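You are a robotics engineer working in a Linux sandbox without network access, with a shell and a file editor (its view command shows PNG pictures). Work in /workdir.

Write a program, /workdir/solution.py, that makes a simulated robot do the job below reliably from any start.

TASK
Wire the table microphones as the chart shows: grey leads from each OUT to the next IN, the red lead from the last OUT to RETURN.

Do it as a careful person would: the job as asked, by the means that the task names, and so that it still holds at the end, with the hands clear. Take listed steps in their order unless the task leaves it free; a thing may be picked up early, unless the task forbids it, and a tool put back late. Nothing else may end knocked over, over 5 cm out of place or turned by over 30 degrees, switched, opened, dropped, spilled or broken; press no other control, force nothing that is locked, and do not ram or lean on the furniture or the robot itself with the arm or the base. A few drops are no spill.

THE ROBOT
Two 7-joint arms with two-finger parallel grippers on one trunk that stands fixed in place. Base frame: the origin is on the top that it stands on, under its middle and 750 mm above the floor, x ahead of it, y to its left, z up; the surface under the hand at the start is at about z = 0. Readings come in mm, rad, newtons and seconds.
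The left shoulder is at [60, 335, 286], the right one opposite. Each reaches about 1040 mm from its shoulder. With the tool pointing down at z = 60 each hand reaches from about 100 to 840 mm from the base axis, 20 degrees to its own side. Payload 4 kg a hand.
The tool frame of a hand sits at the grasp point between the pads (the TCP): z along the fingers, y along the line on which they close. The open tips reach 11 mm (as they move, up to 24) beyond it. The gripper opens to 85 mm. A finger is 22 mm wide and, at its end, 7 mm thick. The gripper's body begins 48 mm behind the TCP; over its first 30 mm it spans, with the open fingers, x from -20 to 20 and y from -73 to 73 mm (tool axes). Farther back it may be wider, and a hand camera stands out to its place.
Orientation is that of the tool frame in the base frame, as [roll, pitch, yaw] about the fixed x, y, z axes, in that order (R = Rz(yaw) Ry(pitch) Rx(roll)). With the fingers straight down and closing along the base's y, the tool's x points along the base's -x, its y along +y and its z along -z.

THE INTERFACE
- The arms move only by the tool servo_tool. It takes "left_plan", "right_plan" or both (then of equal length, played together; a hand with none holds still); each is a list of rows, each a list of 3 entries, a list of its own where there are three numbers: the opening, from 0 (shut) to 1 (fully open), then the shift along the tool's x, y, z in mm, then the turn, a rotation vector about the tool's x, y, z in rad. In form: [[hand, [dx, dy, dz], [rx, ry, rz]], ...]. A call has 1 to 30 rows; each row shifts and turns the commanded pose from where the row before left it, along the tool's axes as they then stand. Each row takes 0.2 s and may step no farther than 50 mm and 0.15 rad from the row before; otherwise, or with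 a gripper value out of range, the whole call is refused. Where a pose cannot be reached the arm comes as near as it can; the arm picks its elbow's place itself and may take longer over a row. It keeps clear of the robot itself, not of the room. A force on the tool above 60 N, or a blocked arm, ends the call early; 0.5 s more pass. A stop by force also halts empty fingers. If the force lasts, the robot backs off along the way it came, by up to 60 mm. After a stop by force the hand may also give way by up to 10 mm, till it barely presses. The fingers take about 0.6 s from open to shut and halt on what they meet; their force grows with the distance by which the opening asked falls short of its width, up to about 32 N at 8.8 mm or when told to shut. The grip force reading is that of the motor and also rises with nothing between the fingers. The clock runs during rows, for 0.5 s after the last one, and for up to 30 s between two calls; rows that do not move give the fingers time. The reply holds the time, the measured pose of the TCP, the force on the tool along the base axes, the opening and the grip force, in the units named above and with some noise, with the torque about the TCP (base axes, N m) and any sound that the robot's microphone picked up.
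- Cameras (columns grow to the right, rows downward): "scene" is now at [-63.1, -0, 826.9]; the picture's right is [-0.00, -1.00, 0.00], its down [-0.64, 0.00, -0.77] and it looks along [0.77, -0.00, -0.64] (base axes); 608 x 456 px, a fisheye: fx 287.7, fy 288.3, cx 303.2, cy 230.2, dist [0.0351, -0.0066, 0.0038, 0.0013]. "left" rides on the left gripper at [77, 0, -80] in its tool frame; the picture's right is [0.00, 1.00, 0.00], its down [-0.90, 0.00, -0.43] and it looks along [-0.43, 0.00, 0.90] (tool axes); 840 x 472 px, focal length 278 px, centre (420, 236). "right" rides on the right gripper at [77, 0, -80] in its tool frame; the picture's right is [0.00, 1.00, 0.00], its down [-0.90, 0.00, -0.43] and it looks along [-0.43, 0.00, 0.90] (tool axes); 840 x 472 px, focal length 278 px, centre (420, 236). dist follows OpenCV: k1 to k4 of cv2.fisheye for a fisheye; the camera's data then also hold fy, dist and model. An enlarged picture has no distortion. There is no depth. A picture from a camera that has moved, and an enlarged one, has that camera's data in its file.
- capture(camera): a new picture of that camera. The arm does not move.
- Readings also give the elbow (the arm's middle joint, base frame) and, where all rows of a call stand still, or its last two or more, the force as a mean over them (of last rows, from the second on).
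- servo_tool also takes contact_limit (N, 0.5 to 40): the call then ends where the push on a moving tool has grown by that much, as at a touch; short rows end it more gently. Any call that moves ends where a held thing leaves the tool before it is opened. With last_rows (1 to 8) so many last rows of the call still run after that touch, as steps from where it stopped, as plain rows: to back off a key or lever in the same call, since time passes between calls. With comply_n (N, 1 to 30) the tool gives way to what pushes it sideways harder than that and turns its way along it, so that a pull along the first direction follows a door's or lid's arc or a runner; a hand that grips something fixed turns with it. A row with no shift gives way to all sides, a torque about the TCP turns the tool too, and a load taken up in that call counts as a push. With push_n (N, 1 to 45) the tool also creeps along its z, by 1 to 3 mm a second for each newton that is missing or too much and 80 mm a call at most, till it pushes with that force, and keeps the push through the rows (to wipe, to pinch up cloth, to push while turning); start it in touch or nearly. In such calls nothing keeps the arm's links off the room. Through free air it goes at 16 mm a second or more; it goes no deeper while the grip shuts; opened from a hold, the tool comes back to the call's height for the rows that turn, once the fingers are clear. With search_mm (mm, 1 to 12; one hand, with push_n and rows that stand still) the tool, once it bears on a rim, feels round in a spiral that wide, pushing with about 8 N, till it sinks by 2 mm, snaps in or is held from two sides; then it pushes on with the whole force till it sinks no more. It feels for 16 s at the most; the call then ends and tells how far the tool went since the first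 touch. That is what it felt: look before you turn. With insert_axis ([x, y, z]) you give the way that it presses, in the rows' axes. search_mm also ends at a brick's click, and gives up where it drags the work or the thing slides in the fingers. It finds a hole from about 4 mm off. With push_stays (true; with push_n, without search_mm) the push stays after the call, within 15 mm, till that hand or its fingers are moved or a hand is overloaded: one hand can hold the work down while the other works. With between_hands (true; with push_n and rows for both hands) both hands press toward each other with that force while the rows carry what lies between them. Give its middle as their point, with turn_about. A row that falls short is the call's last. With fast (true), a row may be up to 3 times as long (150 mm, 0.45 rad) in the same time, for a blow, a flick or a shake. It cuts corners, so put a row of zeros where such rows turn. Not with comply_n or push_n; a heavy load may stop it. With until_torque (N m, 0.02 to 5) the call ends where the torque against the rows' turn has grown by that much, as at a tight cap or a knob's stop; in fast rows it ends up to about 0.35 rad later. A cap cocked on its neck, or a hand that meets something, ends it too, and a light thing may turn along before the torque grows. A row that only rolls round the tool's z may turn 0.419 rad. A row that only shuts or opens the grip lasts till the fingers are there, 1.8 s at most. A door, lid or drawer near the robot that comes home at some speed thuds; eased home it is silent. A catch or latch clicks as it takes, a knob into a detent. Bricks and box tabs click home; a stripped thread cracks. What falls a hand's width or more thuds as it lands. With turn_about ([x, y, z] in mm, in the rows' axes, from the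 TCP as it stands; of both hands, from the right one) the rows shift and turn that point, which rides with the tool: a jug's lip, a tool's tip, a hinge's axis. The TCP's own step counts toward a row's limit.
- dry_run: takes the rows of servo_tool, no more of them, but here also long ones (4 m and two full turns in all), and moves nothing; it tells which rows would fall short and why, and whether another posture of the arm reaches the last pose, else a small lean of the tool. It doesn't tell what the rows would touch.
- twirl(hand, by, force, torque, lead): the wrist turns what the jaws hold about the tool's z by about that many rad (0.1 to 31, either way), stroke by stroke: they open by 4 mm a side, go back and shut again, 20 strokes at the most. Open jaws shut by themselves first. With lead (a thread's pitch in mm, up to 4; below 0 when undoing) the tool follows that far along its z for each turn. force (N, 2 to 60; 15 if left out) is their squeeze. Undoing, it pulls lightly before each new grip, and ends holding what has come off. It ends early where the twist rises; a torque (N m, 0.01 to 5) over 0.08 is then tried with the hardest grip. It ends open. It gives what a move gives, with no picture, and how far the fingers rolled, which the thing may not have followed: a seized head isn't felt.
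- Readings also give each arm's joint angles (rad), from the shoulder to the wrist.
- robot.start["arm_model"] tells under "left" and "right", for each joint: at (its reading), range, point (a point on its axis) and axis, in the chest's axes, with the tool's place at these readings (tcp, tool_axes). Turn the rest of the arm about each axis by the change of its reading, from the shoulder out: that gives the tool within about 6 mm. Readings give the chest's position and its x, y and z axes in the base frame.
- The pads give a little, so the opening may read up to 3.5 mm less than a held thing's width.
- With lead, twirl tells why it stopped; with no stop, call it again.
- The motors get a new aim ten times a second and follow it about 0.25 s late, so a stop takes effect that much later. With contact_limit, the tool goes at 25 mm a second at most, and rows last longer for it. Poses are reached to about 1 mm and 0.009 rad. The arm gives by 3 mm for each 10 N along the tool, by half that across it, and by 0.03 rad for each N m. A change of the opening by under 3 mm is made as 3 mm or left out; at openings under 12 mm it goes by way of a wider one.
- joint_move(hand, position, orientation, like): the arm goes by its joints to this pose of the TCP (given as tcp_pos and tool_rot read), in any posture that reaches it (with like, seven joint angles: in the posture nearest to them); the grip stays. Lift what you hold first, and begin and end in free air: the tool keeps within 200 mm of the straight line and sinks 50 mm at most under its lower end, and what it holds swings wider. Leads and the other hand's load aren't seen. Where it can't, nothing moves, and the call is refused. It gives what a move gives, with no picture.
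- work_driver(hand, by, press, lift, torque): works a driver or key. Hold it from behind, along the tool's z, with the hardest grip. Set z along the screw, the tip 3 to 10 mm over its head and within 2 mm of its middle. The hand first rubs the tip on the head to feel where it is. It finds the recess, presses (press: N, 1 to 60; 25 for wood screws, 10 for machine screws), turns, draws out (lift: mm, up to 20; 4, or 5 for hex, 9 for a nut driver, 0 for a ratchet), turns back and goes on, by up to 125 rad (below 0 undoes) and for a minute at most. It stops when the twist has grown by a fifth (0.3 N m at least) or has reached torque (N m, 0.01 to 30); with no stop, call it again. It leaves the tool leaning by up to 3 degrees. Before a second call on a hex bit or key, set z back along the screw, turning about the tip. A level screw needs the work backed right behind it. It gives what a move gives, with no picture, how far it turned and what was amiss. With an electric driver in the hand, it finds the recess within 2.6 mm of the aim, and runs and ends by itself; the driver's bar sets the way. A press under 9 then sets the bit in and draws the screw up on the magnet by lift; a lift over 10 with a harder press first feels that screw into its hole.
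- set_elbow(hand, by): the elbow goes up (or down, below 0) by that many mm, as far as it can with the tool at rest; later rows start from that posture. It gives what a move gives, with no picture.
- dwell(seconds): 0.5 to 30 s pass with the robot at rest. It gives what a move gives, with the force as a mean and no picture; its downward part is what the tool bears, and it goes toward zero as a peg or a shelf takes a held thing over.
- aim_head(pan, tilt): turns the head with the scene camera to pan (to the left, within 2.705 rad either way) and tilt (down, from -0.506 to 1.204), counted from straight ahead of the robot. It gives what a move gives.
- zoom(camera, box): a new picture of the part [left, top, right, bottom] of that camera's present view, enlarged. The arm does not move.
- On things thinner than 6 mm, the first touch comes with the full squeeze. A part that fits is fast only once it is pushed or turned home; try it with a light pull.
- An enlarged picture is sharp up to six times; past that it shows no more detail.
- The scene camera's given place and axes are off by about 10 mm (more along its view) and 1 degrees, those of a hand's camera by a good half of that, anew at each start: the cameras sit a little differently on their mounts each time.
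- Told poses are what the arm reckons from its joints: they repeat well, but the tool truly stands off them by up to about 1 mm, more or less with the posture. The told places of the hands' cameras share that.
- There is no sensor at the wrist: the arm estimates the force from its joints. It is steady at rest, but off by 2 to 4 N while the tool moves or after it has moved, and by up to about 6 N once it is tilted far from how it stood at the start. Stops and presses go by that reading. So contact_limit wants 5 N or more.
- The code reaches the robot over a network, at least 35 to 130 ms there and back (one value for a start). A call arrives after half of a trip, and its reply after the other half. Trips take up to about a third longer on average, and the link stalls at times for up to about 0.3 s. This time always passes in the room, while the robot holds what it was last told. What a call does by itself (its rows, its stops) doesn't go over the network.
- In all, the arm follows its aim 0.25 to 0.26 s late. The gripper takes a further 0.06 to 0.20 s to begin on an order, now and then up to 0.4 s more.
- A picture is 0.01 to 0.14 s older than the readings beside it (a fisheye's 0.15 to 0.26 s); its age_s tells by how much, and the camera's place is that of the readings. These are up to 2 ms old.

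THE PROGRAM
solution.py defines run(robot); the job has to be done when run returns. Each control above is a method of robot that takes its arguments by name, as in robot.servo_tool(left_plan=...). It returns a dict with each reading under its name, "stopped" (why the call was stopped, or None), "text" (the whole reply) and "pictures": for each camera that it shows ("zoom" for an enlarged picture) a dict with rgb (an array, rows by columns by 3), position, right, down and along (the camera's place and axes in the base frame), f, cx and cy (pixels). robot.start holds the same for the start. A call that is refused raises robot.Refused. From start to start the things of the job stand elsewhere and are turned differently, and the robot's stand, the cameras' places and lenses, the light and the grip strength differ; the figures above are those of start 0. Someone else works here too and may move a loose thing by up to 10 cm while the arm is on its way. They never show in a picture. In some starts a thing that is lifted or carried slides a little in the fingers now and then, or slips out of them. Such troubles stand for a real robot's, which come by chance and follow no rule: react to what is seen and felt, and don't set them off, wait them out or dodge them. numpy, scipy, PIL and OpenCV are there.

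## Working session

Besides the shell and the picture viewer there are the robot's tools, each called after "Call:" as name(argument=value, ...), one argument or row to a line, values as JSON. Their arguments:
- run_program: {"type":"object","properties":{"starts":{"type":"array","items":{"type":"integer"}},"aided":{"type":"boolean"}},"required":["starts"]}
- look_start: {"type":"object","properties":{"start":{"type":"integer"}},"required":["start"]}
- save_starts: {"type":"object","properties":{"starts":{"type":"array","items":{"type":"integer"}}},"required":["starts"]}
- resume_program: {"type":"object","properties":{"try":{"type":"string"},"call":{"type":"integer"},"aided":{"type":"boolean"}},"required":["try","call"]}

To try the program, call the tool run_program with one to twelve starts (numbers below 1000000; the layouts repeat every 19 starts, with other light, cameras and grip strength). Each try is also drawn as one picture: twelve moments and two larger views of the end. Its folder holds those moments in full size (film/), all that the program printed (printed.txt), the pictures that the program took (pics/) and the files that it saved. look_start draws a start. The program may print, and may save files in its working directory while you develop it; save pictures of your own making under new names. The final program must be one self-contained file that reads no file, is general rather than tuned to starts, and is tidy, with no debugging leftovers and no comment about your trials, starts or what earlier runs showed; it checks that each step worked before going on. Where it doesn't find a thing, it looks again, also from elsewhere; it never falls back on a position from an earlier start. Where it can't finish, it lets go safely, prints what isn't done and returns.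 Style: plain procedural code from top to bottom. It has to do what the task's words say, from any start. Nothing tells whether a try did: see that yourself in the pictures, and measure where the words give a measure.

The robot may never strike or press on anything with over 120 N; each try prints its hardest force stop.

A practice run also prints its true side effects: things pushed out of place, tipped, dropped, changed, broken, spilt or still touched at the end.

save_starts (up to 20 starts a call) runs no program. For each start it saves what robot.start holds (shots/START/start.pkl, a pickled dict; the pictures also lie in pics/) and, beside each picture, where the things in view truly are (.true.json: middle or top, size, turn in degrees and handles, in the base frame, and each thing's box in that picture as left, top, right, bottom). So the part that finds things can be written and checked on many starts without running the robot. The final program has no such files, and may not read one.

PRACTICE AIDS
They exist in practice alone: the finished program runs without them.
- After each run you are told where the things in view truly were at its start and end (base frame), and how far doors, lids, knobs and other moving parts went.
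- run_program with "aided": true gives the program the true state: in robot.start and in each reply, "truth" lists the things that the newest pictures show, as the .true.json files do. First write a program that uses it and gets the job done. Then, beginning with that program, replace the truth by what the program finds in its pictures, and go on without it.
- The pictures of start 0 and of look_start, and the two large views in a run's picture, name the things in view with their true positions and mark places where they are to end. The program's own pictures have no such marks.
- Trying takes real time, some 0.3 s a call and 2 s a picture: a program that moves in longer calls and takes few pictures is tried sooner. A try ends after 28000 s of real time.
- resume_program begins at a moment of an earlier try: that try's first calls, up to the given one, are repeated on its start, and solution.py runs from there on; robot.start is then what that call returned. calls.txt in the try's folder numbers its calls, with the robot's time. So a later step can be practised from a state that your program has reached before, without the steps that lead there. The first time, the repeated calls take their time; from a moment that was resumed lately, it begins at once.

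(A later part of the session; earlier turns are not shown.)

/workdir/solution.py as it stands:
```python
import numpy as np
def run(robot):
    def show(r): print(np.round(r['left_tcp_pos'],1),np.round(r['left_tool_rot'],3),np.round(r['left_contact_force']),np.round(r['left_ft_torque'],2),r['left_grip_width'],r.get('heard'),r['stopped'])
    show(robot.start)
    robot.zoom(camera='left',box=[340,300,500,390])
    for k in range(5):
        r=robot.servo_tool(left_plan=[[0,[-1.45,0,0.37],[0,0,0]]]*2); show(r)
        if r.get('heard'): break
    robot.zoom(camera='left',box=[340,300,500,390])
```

```bash
cd /workdir && wc -l src/*.py && cat build.sh && cat src/10_head.py src/20_row.py
```

```text
  246 src/10_head.py
  125 src/20_row.py
  133 src/25_leads.py
  245 src/30_move.py
  459 src/40_job.py
 1208 total
#!/bin/bash
# build.sh [final]
cd /workdir
cat src/*.py > solution.py
if [ "$1" != final ]; then
  echo "_HOOKED = '$(cat dev/hooked.txt)'" >> solution.py
  [ -n "$1" ] && cat "$1" >> solution.py
  cat dev/hook.py >> solution.py
fi
python -m py_compile solution.py && wc -l solution.py
"""Wire CONTROL, MIC 1, MIC 2 and MIC 3 into one ring.

For each socket one hand picks up the plug and pushes it in till it snaps,
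while the other hand holds the box down. Lengths are in mm, angles in rad.
"""
import itertools

import cv2
import numpy as np
from scipy.spatial.transform import Rotation

UP = np.array([0.0, 0.0, 1.0])
HANDS = ('left', 'right')
SIDE = {'left': 1.0, 'right': -1.0}
UPPER_ARM, FOREARM, WRIST = 421.0, 314.0, 310.0
SIDESTEPS = (-200, -110, -45, 0, 45, 110, 200)
HOVER = 60.0
FRONT_GAP = 30.0
HOLD_FORCE = 36
VIEWPOINTS = ((0, 0), (0, 90), (120, 0), (0, -90), (0, 260), (0, -260))

# A box's own axes start on the table under the middle of its front: inward, left, up.
BOXES = ('CONTROL', 'MIC 1', 'MIC 2', 'MIC 3')
BOX_WIDTH = {'CONTROL': 160.0, 'MIC 1': 130.0, 'MIC 2': 130.0, 'MIC 3': 130.0}
BOX_DEPTH = {'CONTROL': 130.0, 'MIC 1': 116.0, 'MIC 2': 116.0, 'MIC 3': 116.0}
SOCKET_SIDE = {'CONTROL': 40.0, 'MIC 1': 33.0, 'MIC 2': 33.0, 'MIC 3': 33.0}
BOX_TOP = 66.0
LABEL_DEPTH = 44.0
SOCKET_HEIGHT = 30.0
SOCKET_FRAME = (11.6, 9.6)
SOCKET_HOLE = (6.5, 4.5)
GOOSENECK = np.array([[77, -24, 66, 9], [77, -24, 145, 6], [86, -24, 168, 6],
                      [130, -24, 218, 10], [150, -24, 235, 18]], float)
KNOB = np.array([[90, -40, 68, 17]], float)

# The sockets in the order of the chart; each lead joins two that follow each other.
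SOCKETS = (('CONTROL', 'OUT'), ('MIC 1', 'IN'), ('MIC 1', 'OUT'), ('MIC 2', 'IN'),
           ('MIC 2', 'OUT'), ('MIC 3', 'IN'), ('MIC 3', 'OUT'), ('CONTROL', 'RETURN'))

# A plug's own axes start in the middle of its body: toward the tip, left, up.
BODY = np.array([13.0, 7.5, 6.5])
TIP_END = 25.0
BOOT_END = -24.0
LYING_HEIGHT = 5.5
OWN_COLOUR = {'grey': 0.5, 'red': 0.3}
GREY_CABLE = 270.0
CABLE_STEP = 3.0

# The hand camera's nominal place and axes, and the finger tips, in the tool frame.
CAMERA_AT = np.array([77.0, 0.0, -80.0])
CAMERA_AXES = np.array([[0.0, 1.0, 0.0], [-0.9026, 0.0, -0.4305], [-0.4305, 0.0, 0.9026]])
OPEN_TIP = 10.5
SHUT_TIP = 23.3

# The hand as rounded blocks in the tool frame: middle, half sizes, rounding.
HAND_SHAPE = np.array([[0, 0, 2, 11, 20, 21, 0], [0, 0, -32, 16, 42, 18, 0], [0, 0, -72, 10, 58, 17, 10],
                       [0, 0, -230, 0, 0, 105, 44], [-44, 0, -101, 13, 15, 19, 0], [60, 0, -99, 37, 14, 16, 0],
                       [57, 0, -152, 13, 35, 6, 10]], float)


class Miss(Exception):
    """A step did not work; the hands clear away and the program looks again."""


# ---------------------------------------------------------------- the chart

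def colour_of(socket):
    return 'red' if SOCKETS.index(socket) >= 6 else 'grey'


def partner_of(socket):
    return SOCKETS[SOCKETS.index(socket) ^ 1]


def socket_side(socket):
    return SOCKET_SIDE[socket[0]] * (-1 if socket[1] == 'OUT' else 1)


# ---------------------------------------------------------------- geometry

def direction(angle):
    return np.array([np.cos(angle), np.sin(angle), 0.0])


def bearing(vector):
    return np.arctan2(vector[1], vector[0])


def wrap(angle):
    return (angle + np.pi) % (2 * np.pi) - np.pi


def turned(rotation_vector):
    return Rotation.from_rotvec(rotation_vector).as_matrix()


def to_world(pose, points):
    """Points given in the own axes of a thing that stands at pose (x, y, heading)."""
    return np.asarray(points, float) @ turned(UP * pose[2]).T + [pose[0], pose[1], 0.0]


def beyond(pose, ahead, left=0.0):
    return np.r_[to_world(pose, [ahead, left, 0.0])[:2], pose[2]]


def to_own(pose, points):
    return (np.asarray(points, float) - [pose[0], pose[1], 0.0]) @ turned(UP * pose[2])


def corners(xs, ys, zs):
    return np.array(list(itertools.product(xs, ys, zs)), float)


def tool_axes(stance):
    """A stance is a hand's (x, y, z, heading, lean, roll).

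    The fingers point down, with the camera behind them; lean tips them toward the heading, roll to its left.
    """
    return Rotation.from_euler('ZXY', [stance[3], stance[5], -stance[4]]).as_matrix() * [-1.0, 1.0, -1.0]


def stance_with(tool_point, place, heading, lean=0.0, roll=0.0):
    """The stance that brings a point of the tool frame to a place."""
    stance = np.r_[place, heading, lean, roll]
    stance[:3] -= tool_axes(stance) @ tool_point
    return stance


def shifted(stance, shift):
    return stance + np.r_[shift, 0.0, 0.0, 0.0]


def project(view, points):
    seen = (np.asarray(points, float) - view['at']) @ view['axes'].T
    return view['f'] * seen[..., :2] / np.maximum(seen[..., 2:], 1.0) + view['centre']


def on_level(view, pixels, height):
    """Where the rays through these pixels meet a level plane."""
    flat = (np.asarray(pixels, float) - view['centre']) / view['f']
    rays = np.concatenate([flat, np.ones_like(flat[..., :1])], -1) @ view['axes']
    return view['at'] + rays * (height - view['at'][2]) / np.minimum(rays[..., 2:], -1e-3)


def sample(image, pixels, outside=0.0):
    pixels = np.asarray(pixels, np.float32)
    flat = pixels.reshape(-1, 2)
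    padded = np.concatenate([flat, np.zeros((-len(flat) % 512, 2), np.float32)])
    values = cv2.remap(image, padded.reshape(-1, 512, 2), None, cv2.INTER_LINEAR,
                       borderMode=cv2.BORDER_CONSTANT, borderValue=(outside,) * 3)
    return values.reshape((-1,) + image.shape[2:])[:len(flat)].reshape(pixels.shape[:-1] + image.shape[2:])


def blur(image, sigma):
    return cv2.GaussianBlur(image.astype(np.float32), (0, 0), sigma)


def ramp(value, low, high):
    return np.clip((value - low) / (high - low), 0.0, 1.0)


# ---------------------------------------------------------------- fitting outlines to pictures

def edge(start, end, brighter, count):
    """Points on a straight edge, each with the edge's run and the way to its brighter side."""
    points = np.linspace(start, end, count)
    run = (points[-1] - points[0]) / np.linalg.norm(points[-1] - points[0])
    return np.stack([points, points + 0.1 * run, points + 0.1 * np.asarray(brighter, float)], 1)


def edge_normals(pixels):
    run, side = pixels[..., 1, :] - pixels[..., 0, :], pixels[..., 2, :] - pixels[..., 0, :]
    normals = np.stack([-run[..., 1], run[..., 0]], -1)
    normals /= np.linalg.norm(normals, axis=-1, keepdims=True) + 1e-12
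    return normals * np.sign((normals * side).sum(-1, keepdims=True))


def edge_contrast(image, pixels, gap):
    """How much brighter the picture is on the brighter side of each edge point."""
    step = edge_normals(pixels) * gap
    return np.nan_to_num(sample(image, pixels[..., 0, :] + step, np.nan)
                         - sample(image, pixels[..., 0, :] - step, np.nan))


def fit_edges(image, edges, locate, guess, spread, reaches, least):
    """Adjust the values that locate(values, points) takes till the edges lie on the picture's.

    Returns the values and, for each edge point, whether the picture bears it out.
    """
    guess, spread = np.asarray(guess, float), np.asarray(spread, float)
    values = guess.copy()
    for reach in reaches:
        pixels = locate(values, edges)
        at, normals = pixels[:, 0], edge_normals(pixels)
        steps = np.arange(-reach - 1.5, reach + 1.6, 0.5)
        profile = sample(image, at[:, None] + steps[:, None] * normals[:, None], np.nan)
        rise = np.nan_to_num(profile[:, 6:] - profile[:, :-6])
        steps = steps[3:-3]
        peak = np.argmax(rise * (1 - 0.5 * (steps / reach) ** 2), 1)
        strength = rise[np.arange(len(rise)), peak]
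        near = np.clip(rise - 0.6 * strength[:, None], 0, None) * (np.abs(steps - steps[peak, None]) <= 3)
        offset = (near * steps).sum(1) / (near.sum(1) + 1e-9)
        slopes = np.stack([((locate(values + 1e-3 * row, edges[:, 0]) - at) * normals).sum(1) * 1e3
                           for row in np.diag(spread)], 1)
        change = np.zeros(len(values))
        for scale in np.geomspace(reach, max(0.7, reach / 8), 6):
            weight = (strength > least) / (1 + ((offset - slopes @ change) / scale) ** 2) ** 2 / 4
            change = np.linalg.solve(slopes.T * weight @ slopes + np.eye(len(values)),
                                     slopes.T * weight @ offset - (values - guess) / spread)
        values = values + change * spread
    return values, (strength > least) & (np.abs(offset - slopes @ change) < 1.8)


def finger_edges(width):
    edges = []
    for side in (1, -1):
        inner, outer = side * width / 2, side * (width / 2 + 6.0)
        edges += [edge([-11, inner, OPEN_TIP - 35], [-11, inner, OPEN_TIP - 6], [0, -side, 0], 24),
                  edge([-6, inner, OPEN_TIP], [6, inner, OPEN_TIP], [0, -side, 0], 12),
                  edge([9.0, inner + side * 1.5, OPEN_TIP - 0.8], [9.0, outer - side, OPEN_TIP - 0.8], [1, 0, 1], 12),
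                  edge([11, outer, OPEN_TIP - 10], [11, outer, OPEN_TIP - 5], [0, side, 0], 6)]
    return np.concatenate(edges)


def fit_camera_mount(picture, width):
    """The camera's true place and axes in the tool frame, from where it sees the open fingers."""
    pivot = np.array([0.0, 0.0, OPEN_TIP])

    def mount(values):
        turn = turned(values[3:])
        return pivot + turn @ (CAMERA_AT + values[:3] - pivot), CAMERA_AXES @ turn.T

    def locate(values, points):
        at, axes = mount(values)
        return project({'at': at, 'axes': axes, 'f': picture['f'],
                        'centre': np.array([picture['cx'], picture['cy']]) - 0.5}, points)

    grey = blur(picture['rgb'].mean(2), 1.0)
    light = np.clip(grey / np.percentile(grey, 70), 0.0, 0.8)
    edges = finger_edges(width)
    shifts = corners(*[np.arange(-20, 21, 1.5)] * 3)
    pixels = np.stack([locate(np.zeros(6), edges[::3] - shift) for shift in shifts])
    best = shifts[np.argmax(np.minimum(edge_contrast(light, pixels, 6.0), 0.35).sum(1))]
    values, good = fit_edges(light, edges, locate, np.r_[best, 0, 0, 0], [8, 8, 8, 0.006, 0.006, 0.006],
                             (10, 6, 3, 3), 0.08)
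    return mount(values) if min(part.mean() for part in np.split(good, 2)) > 0.55 else None


# ---------------------------------------------------------------- finding the boxes

def grid(pose, xs, ys, height):
    """Points of a level plane, with rows along the pose's heading and columns to its left."""
    return to_world(pose, corners(xs, ys, [height])).reshape(len(xs), len(ys), 3)


def log_colours(view):
    return np.log(blur(view['rgb'], 0.8) + 8.0)


def against_table(colours, table):
    """Brightness, blueness and greenness of log colours, each counted from the table's."""
    red, green, blue = np.moveaxis(colours - table, -1, 0)
    return (red + green + blue) / 3, blue - red, green - (red + blue) / 2


def label_likeness(name, light, blue, green):
    if name == 'MIC 1':
        return ramp(-blue, -0.05, 0.2) * ramp(green, 0.03, 0.1)
    if name == 'MIC 2':
        return ramp(green, 0.05, 0.18) * ramp(blue, 0.05, 0.2)
    if name == 'MIC 3':
        return ramp(blue, 0.42, 0.65) * ramp(green, -0.25, -0.17)
    return ramp(light, -0.25, 0.05) * ramp(blue, 0.1, 0.2) * ramp(-blue, -0.55, -0.4)


def peaks(score, radius, least):
    """Indices of the local maxima of a map, the highest first."""
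    tops = np.argwhere((score >= cv2.dilate(score, np.ones((2 * radius + 1,) * 2))) & (score > least))
    return [tuple(top) for top in tops[np.argsort(-score[tuple(tops.T)])]]


def find_row(view):
    """Rough poses of the boxes from the nearest row of three coloured labels; the chart's lie farther off."""
    points = grid((0, 0, 0), np.arange(-100, 950, 3), np.arange(-750, 750, 3), BOX_TOP)
    colours = sample(log_colours(view), project(view, points), np.nan)
    near = np.hypot(points[..., 0] - 400, points[..., 1]) < 300
    measures = np.nan_to_num(against_table(colours, np.nanmedian(colours[near], 0)))
    labels = [[points[top][:2] for top in peaks(blur(label_likeness(name, *measures), 11), 25, 0.12)[:6]]
              for name in BOXES[1:]]
    rows = []
    for first, second, third in itertools.product(*labels):
        gaps = np.linalg.norm([second - first, third - second], axis=1)
        if 110 < gaps.min() and gaps.max() < 290 and gaps.sum() > 280 and (second - first) @ (third - second) > 0:
            rows.append([first + 0.54 * (first - third), first, second, third])
    if not rows:
        return None
    row = min(rows, key=lambda places: np.linalg.norm(places[1:], axis=1).sum())
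    heading = bearing(row[3] - row[1]) + np.pi / 2
    return {name: np.r_[place - direction(heading)[:2] * LABEL_DEPTH / 2, heading] for name, place in zip(BOXES, row)}


def match(layers, pattern, angles, cell):
    """For each cell of the maps, the pattern's best score over the angles, and that angle.

    The pattern lists patches: layer, weight, from and to along the heading, from and to on both sides.
    """
    reach = np.ceil(max(np.hypot(max(-patch[2], patch[3]), patch[5]) for patch in pattern) / cell)
    offsets = np.arange(-reach, reach + 1) * cell
    best, best_angle = np.full((2, *layers[0].shape), -np.inf, np.float32)
    for angle in angles:
        along, aside, _ = np.moveaxis(grid((0, 0, -angle), offsets, offsets, 0), -1, 0)
        kernels = np.zeros((len(layers), *along.shape), np.float32)
        for layer, weight, back, front, inner, outer in pattern:
            inside = np.min([along - back, front - along, np.abs(aside) - inner, outer - np.abs(aside)], 0)
            patch = ramp(inside, -cell / 2, cell / 2)
            kernels[layer] += weight * patch / patch.sum()
        score = sum(cv2.filter2D(np.float32(layer), -1, kernel) for layer, kernel in zip(layers, kernels))
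        best_angle[score > best] = angle
        best = np.maximum(best, score)
    return best, best_angle


def table_colour(view, pose):
    """The log colour of the table, from the part before the pose that the view shows."""
    pixels = project(view, grid(pose, np.arange(-250, -10, 4), np.arange(-200, 200, 4), 0))
    return np.nanmedian(sample(log_colours(view), pixels, np.nan).reshape(-1, 3), 0)


def find_box(view, name, guess):
    """A box's pose from its label, with the dark front before it and the dark top behind, or None."""
    points = grid(guess, np.arange(-200, 240, 2), np.arange(-250, 250, 2), BOX_TOP)
    colours = sample(log_colours(view), project(view, points), np.nan)
    measures = against_table(colours, table_colour(view, guess))
    label, dark = np.nan_to_num([label_likeness(name, *measures), ramp(-measures[0], 0.2, 0.7)])
    side = BOX_WIDTH[name] / 2
    pattern = [(0, 0.4, 0, 8, -1, side), (0, 0.4, LABEL_DEPTH - 8, LABEL_DEPTH, -1, side),
               (0, 0.3, 0, LABEL_DEPTH, side - 10, side), (0, -0.3, 0, LABEL_DEPTH, side + 1, side + 10),
               (0, -0.3, -10, -2, -1, side), (0, -0.3, LABEL_DEPTH + 1, LABEL_DEPTH + 9, -1, side),
               (1, 0.2, -12, -3, -1, side), (1, 0.1, LABEL_DEPTH + 2, LABEL_DEPTH + 12, -1, side)]
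    score, angle = match([label, dark], pattern, np.arange(-0.6, 0.61, 0.04), 2.0)
    score -= np.linalg.norm(points[..., :2] - guess[:2], axis=-1) / 1000
    top = np.unravel_index(np.argmax(score), score.shape)
    return np.r_[points[top][:2], guess[2] + angle[top]] if score[top] > 0.6 else None


def socket_edges(side):
    """The outlines of a socket's light frame and of its dark hole, in the box's axes."""
    middle, edges = np.array([0.0, side, SOCKET_HEIGHT]), []
    for (wide, high), outward in ((SOCKET_FRAME, -1), (SOCKET_HOLE, 1)):
        for sign in (1, -1):
            edges += [edge(middle + [0, 1.5 - wide, sign * high], middle + [0, wide - 1.5, sign * high],
                           [0, 0, sign * outward], 10),
                      edge(middle + [0, sign * wide, 1.5 - high], middle + [0, sign * wide, high - 1.5],
                           [0, sign * outward, 0], 10)]
    return np.concatenate(edges)


def fit_box(view, name, guess):
    """A box's exact pose from its two sockets, or None."""
    def locate(pose, points):
        return project(view, to_world(pose, points))

    light = np.log(blur(view['rgb'].mean(2), 0.8) + 20.0)
    edges = np.concatenate([socket_edges(SOCKET_SIDE[name]), socket_edges(-SOCKET_SIDE[name])])
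    scale = view['f'] / np.linalg.norm(view['at'] - to_world(guess, [0, 0, SOCKET_HEIGHT]))
    poses = guess + corners(np.arange(-9, 9.1, 1.5), np.arange(-9, 9.1, 1.5), np.arange(-0.08, 0.09, 0.04))
    contrast = edge_contrast(light, np.stack([locate(pose, edges[::2]) for pose in poses]), 1.5 * scale)
    best = poses[np.argmax(np.clip(contrast, -0.3, 0.6).sum(1))]
    pose, good = fit_edges(light, edges, locate, best, [5, 5, 0.08], (max(2.0, 1.5 * scale), 2.0), 0.12)
    shares = [part.mean() for part in np.split(good, 2)]
    return pose if max(shares) > 0.6 and min(shares) > 0.15 else None
```

```bash
cd /workdir && cat src/25_leads.py src/30_move.py
```

```text
# ---------------------------------------------------------------- finding the leads

def lead_likeness(light, blue, green):
    """How much each pixel looks like a grey lead and like the red one."""
    return ramp(blue, 0.07, 0.22) * ramp(light, -0.95, -0.6), ramp(-green, 0.15, 0.4) * ramp(-blue, 0.2, 0.6)


def disc(diameter):
    return cv2.getStructuringElement(cv2.MORPH_ELLIPSE, (diameter, diameter))


def map_table(view, boxes, corner, depth, width):
    """What lies on a part of the table, seen from above at 1 mm a cell. The part begins at the corner's pose."""
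    colours = log_colours(view)
    for name, pose in boxes.items():
        side = BOX_WIDTH[name] / 2 + 2
        outline = project(view, to_world(pose, corners([-2, BOX_DEPTH[name]], [-side, side], [0, BOX_TOP])))
        cv2.fillConvexPoly(colours, cv2.convexHull(np.int32(np.clip(outline, -9999, 9999))), (np.nan,) * 3)
    points = grid(corner, np.arange(depth), np.arange(width), LYING_HEIGHT)
    colours = sample(colours, project(view, points), np.nan)
    seen = np.isfinite(colours[..., 0])
    measures = np.nan_to_num(against_table(colours, np.median(colours[seen], 0) if seen.any() else 0.0))
    grey, red = np.float32(lead_likeness(*measures))
    taken = ~seen | (np.abs(measures[1]) > 0.14) | (measures[0] < -1.0) | (measures[0] > 0.6)
    seam = (cv2.dilate(grey, disc(5)) > 0.5) & (cv2.dilate(red, disc(5)) > 0.5)
    bulky, wide = [cv2.morphologyEx(np.uint8(taken | seam), cv2.MORPH_OPEN, disc(size)) for size in (11, 33)]
    tint = blur(np.abs(measures[1]), 1.0)
    crest = ramp(tint / np.maximum(cv2.dilate(tint, disc(5)), 0.01), 0.6, 0.92)
    return {'corner': corner, 'points': points, 'grey': grey * (1 - wide), 'red': red, 'crest': np.float32(crest),
            'taken': np.float32(taken & seen), 'bulky': np.float32(bulky)}


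def on_map(table, layer, points, outside=0.0):
    return sample(table[layer], to_own(table['corner'], points)[..., 1::-1], outside)


def crossing(table, colour, width):
    """Where a lead of the other colour may hide one of this colour."""
    return cv2.dilate(table['red' if colour == 'grey' else 'grey'], disc(width))


def find_plugs(table, colour, angles):
    """Poses of the plugs that lie on the map, the clearest first: a body, its shoulders, a boot and a cable."""
    pattern = [(0, 0.5, -12, 12, -1, 6), (0, 0.5, -14, -4, 3, 7), (0, 0.2, -28, -15, -1, 2.5),
               (0, -0.4, -27, -19, 6, 11), (0, -0.2, 31, 39, -1, 5), (1, -0.4, -12, 22, 13, 18)]
    layer = np.minimum(table[colour] + (0.75 if colour == 'grey' else 0.4) * crossing(table, colour, 5), 1.0)
    score, angle = match([layer, table['taken']], pattern, angles, 1.0)
    score *= (blur(table[colour], 5.0) > 0.22) & (blur(table['bulky'], 4.0) > 0.7)
    body, plugs = corners(np.arange(-12, 9), np.arange(-5, 6), [0]), []
    for top in peaks(score, 14, 0.75):
        plug = np.r_[table['points'][top][:2], table['corner'][2] + angle[top]]
        if on_map(table, colour, to_world(plug, body)).mean() > OWN_COLOUR[colour]:
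            plugs += [each for each in (plug, plug + [0, 0, np.pi]) if has_cable(table, colour, each)][:1]
    return plugs


def has_cable(table, colour, plug):
    steps = follow_cable(table, colour, boot_of(plug), 48)
    run = cable_run(steps, len(steps)) * [1, 1, 0]
    return (steps[-1][1][0] < 18 and on_map(table, colour, run).mean() > 0.35
            and on_map(table, 'bulky', run, 1.0).mean() < 0.7)


def boot_of(plug):
    """Where the cable leaves a plug, and its heading there."""
    return np.r_[to_world(plug, [BOOT_END, 0, 0])[:2], plug[2] + np.pi]


def follow_cable(table, colour, boot, length):
    """The likeliest runs of the cable that leaves a boot (x, y, heading).

    Gives for each step the runs' ends, their costs and the ends of the step before that they come from.
    """
    table = {**table, 'cable': np.maximum(table[colour] * table['crest'], 0.65 * crossing(table, colour, 3))}
    ends = boot + corners([-2, 0, 2], [-2, 0, 2], np.arange(-0.6, 0.61, 0.2))
    costs, steps = np.zeros(len(ends)), []
    bends = np.array([-0.3, -0.15, -0.05, 0.0, 0.05, 0.15, 0.3])
    for _ in range(int(length / CABLE_STEP)):
        parents = np.repeat(np.arange(len(ends)), len(bends))
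        bend = np.tile(bends, len(ends))
        heading = ends[parents, 2] + bend
        ends = np.c_[ends[parents, :2] + CABLE_STEP * np.c_[np.cos(heading), np.sin(heading)], heading]
        costs = costs[parents] + CABLE_STEP * (1 - on_map(table, 'cable', ends * [1, 1, 0])) + 5 * bend ** 2
        ranked = np.argsort(costs)
        cells = np.round(ends[ranked] / [1.5, 1.5, 0.15]) @ [1e7, 1e3, 1]
        kept = ranked[np.sort(np.unique(cells, return_index=True)[1])[:2500]]
        ends, costs = ends[kept], costs[kept]
        steps.append((ends, costs, parents[kept]))
    return steps


def cable_run(steps, count, index=0):
    """The poses along one of the runs of so many steps."""
    run = []
    for ends, _, parents in reversed(steps[:count]):
        run.insert(0, ends[index])
        index = parents[index]
    return np.array(run)


def link_cost(steps, plug):
    """How unlikely it is that a followed grey cable ends at this plug, after its known length."""
    boot = boot_of(plug)[:2]
    return min((costs + np.maximum(np.linalg.norm(ends[:, :2] - boot, axis=1) - 4, 0)
                + 10 * np.maximum(np.abs(wrap(ends[:, 2] - plug[2])) - 0.5, 0)).min()
               + 0.5 * max(abs((number + 1) * CABLE_STEP - GREY_CABLE) - 10, 0)
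               for number, (ends, costs, _) in enumerate(steps))


def is_covered(table, colour, plug):
    """Whether the red cable lies on a grey plug, or a grey one, which may hang in the air, near a red plug."""
    if colour == 'grey':
        return on_map(table, 'red', to_world(plug, corners(np.arange(-11, 22), np.arange(-4, 5), [0]))).mean() > 0.08
    return on_map(table, 'grey', to_world(plug, corners(np.arange(-16, 8), np.arange(-20, 21), [0]))).mean() > 0.03


def beside(table, layer, pose, inner, outer):
    """The share of a layer under the fingers' place on either side of a pose, whichever is larger."""
    return max(on_map(table, layer, to_world(pose, corners(np.arange(-14, 13), side * np.arange(inner, outer), [0])),
                      1.0).mean() for side in (1, -1))


def is_seated(view, colour, seat):
    """Whether the picture shows a plug at its seat in a socket; None where the seat is out of view."""
    points = to_world(seat, np.r_[corners(np.arange(-10, 9), [-4, 0, 4], [SOCKET_HEIGHT + 5]),
                                  corners(np.arange(-23, -14), [-1, 0, 1], [SOCKET_HEIGHT + 2])])
    colours = sample(log_colours(view), project(view, points), np.nan)
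    if np.isnan(colours).any():
        return None
    grey, red = lead_likeness(*against_table(colours, table_colour(view, seat)))
    return (grey if colour == 'grey' else red).mean() > 0.6


# ---------------------------------------------------------------- moving the arms

def other(hand):
    return HANDS[1 - HANDS.index(hand)]


def order(rig, control, **arguments):
    rig['reply'] = getattr(rig['robot'], control)(**arguments)
    return rig['reply']


def reading(rig, hand, name):
    return np.array(rig['reply'][hand + '_' + name], float)


def stance_of(rig, hand):
    axes = Rotation.from_euler('xyz', reading(rig, hand, 'tool_rot')).as_matrix()
    heading, roll, pitch = Rotation.from_matrix(axes * [-1.0, 1.0, -1.0]).as_euler('ZXY')
    return np.r_[reading(rig, hand, 'tcp_pos'), heading, -pitch, roll]


def between(stances, step, turn):
    """The stances with as many between them as keep each step this small."""
    steps = [stances[0]]
    for start, end in zip(stances, stances[1:]):
        count = max(np.linalg.norm((end - start)[:3]) / step, np.abs(end - start)[3:].sum() / turn, 1)
        steps += list(np.linspace(start, end, int(np.ceil(count)) + 1)[1:])
    return steps


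def rows_for(stances, opening):
    rows = []
    for start, end in zip(stances, stances[1:]):
        back = tool_axes(start).T
        rows.append([opening, (back @ (end - start)[:3]).tolist(),
                     Rotation.from_matrix(back @ tool_axes(end)).as_rotvec().tolist()])
    return rows


def chained(start, stances):
    """The start and the stances after it, each turned to by the short way."""
    stances = np.array([start, *stances])
    stances[:, 3] = np.unwrap(stances[:, 3])
    return stances


def follow(rig, hand, way, step=45.0, rest=0, **options):
    """Go along a way that begins where the hand is, then rest for some rows; tells whether nothing stopped it."""
    steps = between(way, step, min(0.14, step / 150))
    rows = rows_for(steps + steps[-1:] * rest, rig['opening'][hand])
    for first in range(0, len(rows), 30):
        if order(rig, 'servo_tool', **{hand + '_plan': rows[first:first + 30]}, **options)['stopped']:
            return False
    return True


def move(rig, hand, stances, **options):
    return follow(rig, hand, chained(stance_of(rig, hand), stances), **options)


def set_fingers(rig, hand, opening):
    rig['opening'][hand] = opening
    order(rig, 'servo_tool', **{hand + '_plan': [[opening, [0, 0, 0], [0, 0, 0]]] * 2})


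def settle(rig, hand, stance):
    """Work off what is left of the way to a stance."""
    for _ in range(4):
        now, goal = chained(stance_of(rig, hand), [stance])
        if np.linalg.norm((goal - now)[:3]) < 0.6:
            break
        move(rig, hand, [now + 0.6 * (goal - now)], rest=1)


def shoulder_of(rig, hand):
    start = rig['robot'].start
    return np.array(start['chest position']) + start['arm_model'][hand]['point'][1]


def arm_span(rig, hand, stance):
    """The way from the shoulder to the wrist."""
    return stance[:3] - WRIST * tool_axes(stance)[:, 2] - shoulder_of(rig, hand)


def in_span(rig, hand, stances):
    return all(245 < np.linalg.norm(arm_span(rig, hand, stance)) < 728 for stance in stances)


def cramp(rig, hand, stance):
    """By how much the wrist is too near: for the arm to fold, or for the elbow not to swing back into the room."""
    span = arm_span(rig, hand, stance)
    return max(245 - np.linalg.norm(span), FOREARM - np.linalg.norm(span - UP * UPPER_ARM), 0.0)


def arm_bearing(rig, hand, stance):
    return bearing(arm_span(rig, hand, stance))


def wrist_bend(rig, hand, stance):
    """The angle between the forearm and the hand, with the elbow up. A nearly straight wrist moves wildly."""
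    span = arm_span(rig, hand, stance)
    length = np.linalg.norm(span)
    droop = np.arccos(np.clip((length ** 2 + FOREARM ** 2 - UPPER_ARM ** 2) / (2 * length * FOREARM), -1, 1))
    slope = np.arcsin(span[2] / length) - droop
    return np.arccos((direction(bearing(span)) * np.cos(slope) + UP * np.sin(slope)) @ tool_axes(stance)[:, 2])


def winding_at(rig, hand, stance):
    """The hand's heading counted from the arm's. The wrist has its stops at none and at a full turn."""
    return (stance[3] - arm_bearing(rig, hand, stance)) % (2 * np.pi)


def windings(rig, hand, stances):
    """How far the wrist may be wound for these stances, the better choice first."""
    turns = np.unwrap([winding_at(rig, hand, stance) for stance in stances])
    middle, spread = (turns.max() + turns.min()) / 2 % (2 * np.pi), np.ptp(turns) / 2
    return [each for each in (middle, middle - 2 * np.pi * np.sign(middle - np.pi))
            if abs(each - np.pi) + spread < np.pi + 0.6]


def wound(rig, hand):
    return np.pi - SIDE[hand] * reading(rig, hand, 'joint angles')[6]


def parking(rig, hand):
    """The hand's place aloft, with the wrist wound much as it is."""
    stance = np.array([430.0, SIDE[hand] * 260.0, 440.0, 0.0, 0.0, 0.0])
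    stance[3] = arm_bearing(rig, hand, stance) + np.clip(wound(rig, hand), 1.0, 2 * np.pi - 1.0)
    return stance


def box_balls(rig, solid=True):
    """Balls (x, y, z, radius) that fill what stands on the boxes and, if solid, the boxes and their plugs."""
    balls = []
    for name, pose in rig['boxes'].items():
        side, depth = BOX_WIDTH[name] / 2, BOX_DEPTH[name]
        block = corners(np.linspace(0, depth, 11), np.linspace(-side, side, 13), np.linspace(10, BOX_TOP, 4))
        plugs = corners(np.arange(-40, 0, 6), [socket_side(each) for each in rig['seated'] if each[0] == name],
                        [SOCKET_HEIGHT]).reshape(-1, 3)
        rising = KNOB if name == 'CONTROL' else np.linspace(GOOSENECK[:-1], GOOSENECK[1:], 9).reshape(-1, 4)
        for points, radius in ((rising[:, :3], rising[:, 3]), (block, 0.0), (plugs, 5.0))[:3 if solid else 1]:
            balls.append(np.c_[to_world(pose, points), np.full(len(points), radius)])
    return np.concatenate(balls)


def hand_balls(stance):
    balls = []
    for block in HAND_SHAPE:
        points = block[:3] + corners(*[np.linspace(-half, half, int(np.ceil(half / 6)) + 1) for half in block[3:6]])
        balls.append(np.c_[stance[:3] + points @ tool_axes(stance).T, np.full(len(points), block[6])])
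    return np.concatenate(balls)


def clearance(balls, stances):
    """The least distance between the balls and a hand at these stances, up to 50 mm."""
    least = 50.0
    for stance in stances:
        own = (balls[:, :3] - stance[:3]) @ tool_axes(stance)
        near = (np.abs(own[:, :2]).max(1) < 190) & (own[:, 2] < 100)
        outside = np.maximum(np.abs(own[near, None] - HAND_SHAPE[:, :3]) - HAND_SHAPE[:, 3:6], 0.0)
        least = np.min(np.linalg.norm(outside, axis=-1) - HAND_SHAPE[:, 6] - balls[near, 3:], initial=least)
    return least


def ways_to(rig, hand, goal, winding, neighbour):
    """Ways from where the hand is to the goal, clear of the boxes and of the other hand; the shortest first."""
    start, goal = stance_of(rig, hand), goal.copy()
    aim = start[3] + arm_bearing(rig, hand, goal) - arm_bearing(rig, hand, start) + winding - wound(rig, hand)
    goal[3] = aim + wrap(goal[3] - aim)
    ways = [[start, goal]]
    for end, shift in itertools.product((start, goal), corners(SIDESTEPS, SIDESTEPS, (20, 110, 230))):
        via = shifted(end, shift)
        via[3] += arm_bearing(rig, hand, via) - arm_bearing(rig, hand, end)
        if via[0] > 150 and via[2] < 470 and abs(via[1]) < max(abs(end[1]), 280) and in_span(rig, hand, [via]):
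            ways.append([start, via, goal])
    balls = np.r_[box_balls(rig), hand_balls(neighbour)]
    ends = [(end, clearance(balls, [end])) for end in (start, goal)]
    tightest = max(cramp(rig, hand, start), cramp(rig, hand, goal)) + 5

    def is_free(stance):
        needed = min(33.0, *(room + 0.1 * np.linalg.norm((stance - end)[:3]) for end, room in ends)) - 3.0
        return cramp(rig, hand, stance) < tightest and clearance(balls, [stance]) > needed

    ways.sort(key=lambda way: np.linalg.norm(np.diff(way, axis=0)[:, :3], axis=1).sum())
    return (way for way in ways if all(is_free(stance) for stance in between(way, 20.0, 0.2)))


def reachable(rig, *legs):
    """Whether the arms can go these ways (hand, stances from where it is), one after the other."""
    plans = {hand: [] for hand, _ in legs}
    for hand, way in legs:
        rows = rows_for(between(way, 700.0, 1.7), 0.3 if hand == legs[-1][0] else 0.0)
        for each, plan in plans.items():
            plan += rows if each == hand else [[0.0, [0, 0, 0], [0, 0, 0]]] * len(rows)
    try:
        return 'every row is in reach' in rig['robot'].dry_run(**{hand + '_plan': plans[hand] for hand in plans})
    except rig['robot'].Refused:
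        return False


def route(rig, hand, work, before=None):
    """A way to the first of these stances from which the hand gets through them all, or None.

    The other hand stands still, or goes the way given as before.
    """
    legs = [(other(hand), before)] if before else []
    neighbour = before[-1] if before else stance_of(rig, other(hand))
    for winding in windings(rig, hand, work) if in_span(rig, hand, work) else ():
        for way in itertools.islice(ways_to(rig, hand, work[0], winding, neighbour), 3):
            if reachable(rig, *legs, (hand, [*way[:-1], *chained(way[-1], work[1:])])):
                return way
    return None


def travel(rig, hand, way, opening, rest=0):
    rig['opening'][hand] = opening
    if way is None or not follow(rig, hand, way, rest=rest):
        raise Miss(f'the {hand} hand did not get through')


def park(rig, hand):
    """Take a hand to its place aloft, and the other before it if that is in the way."""
    if np.linalg.norm((parking(rig, hand) - stance_of(rig, hand))[:3]) > 20:
        way = route(rig, hand, [parking(rig, hand)])
        if way is None:
            travel(rig, other(hand), route(rig, other(hand), [parking(rig, other(hand))]), 0.3)
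            way = route(rig, hand, [parking(rig, hand)])
        travel(rig, hand, way, rig['opening'][hand])


def look(rig, hand, target, span):
    """An enlarged picture that spans so many mm at the target, with the camera's place."""
    stance = stance_of(rig, hand)
    at, axes = rig['mount'][hand]
    view = {'at': stance[:3] + tool_axes(stance) @ at, 'axes': axes @ tool_axes(stance).T}
    whole = rig['robot'].start['pictures'][hand]
    size = np.array(whole['rgb'].shape[1::-1], float)
    middle = project({**view, 'f': whole['f'], 'centre': size / 2}, target)
    part = size * np.clip(whole['f'] * span / ((target - view['at']) @ view['axes'][2]) / size[0], 1 / 6, 1)
    corner = np.clip(middle - part / 2, 0, size - part)
    picture = rig['robot'].zoom(camera=hand, box=[*corner, *(corner + part)])['pictures']['zoom']
    return {**view, 'f': picture['f'], 'centre': np.array([picture['cx'], picture['cy']]) - 0.5,
            'rgb': picture['rgb'], 'stance': stance}
```

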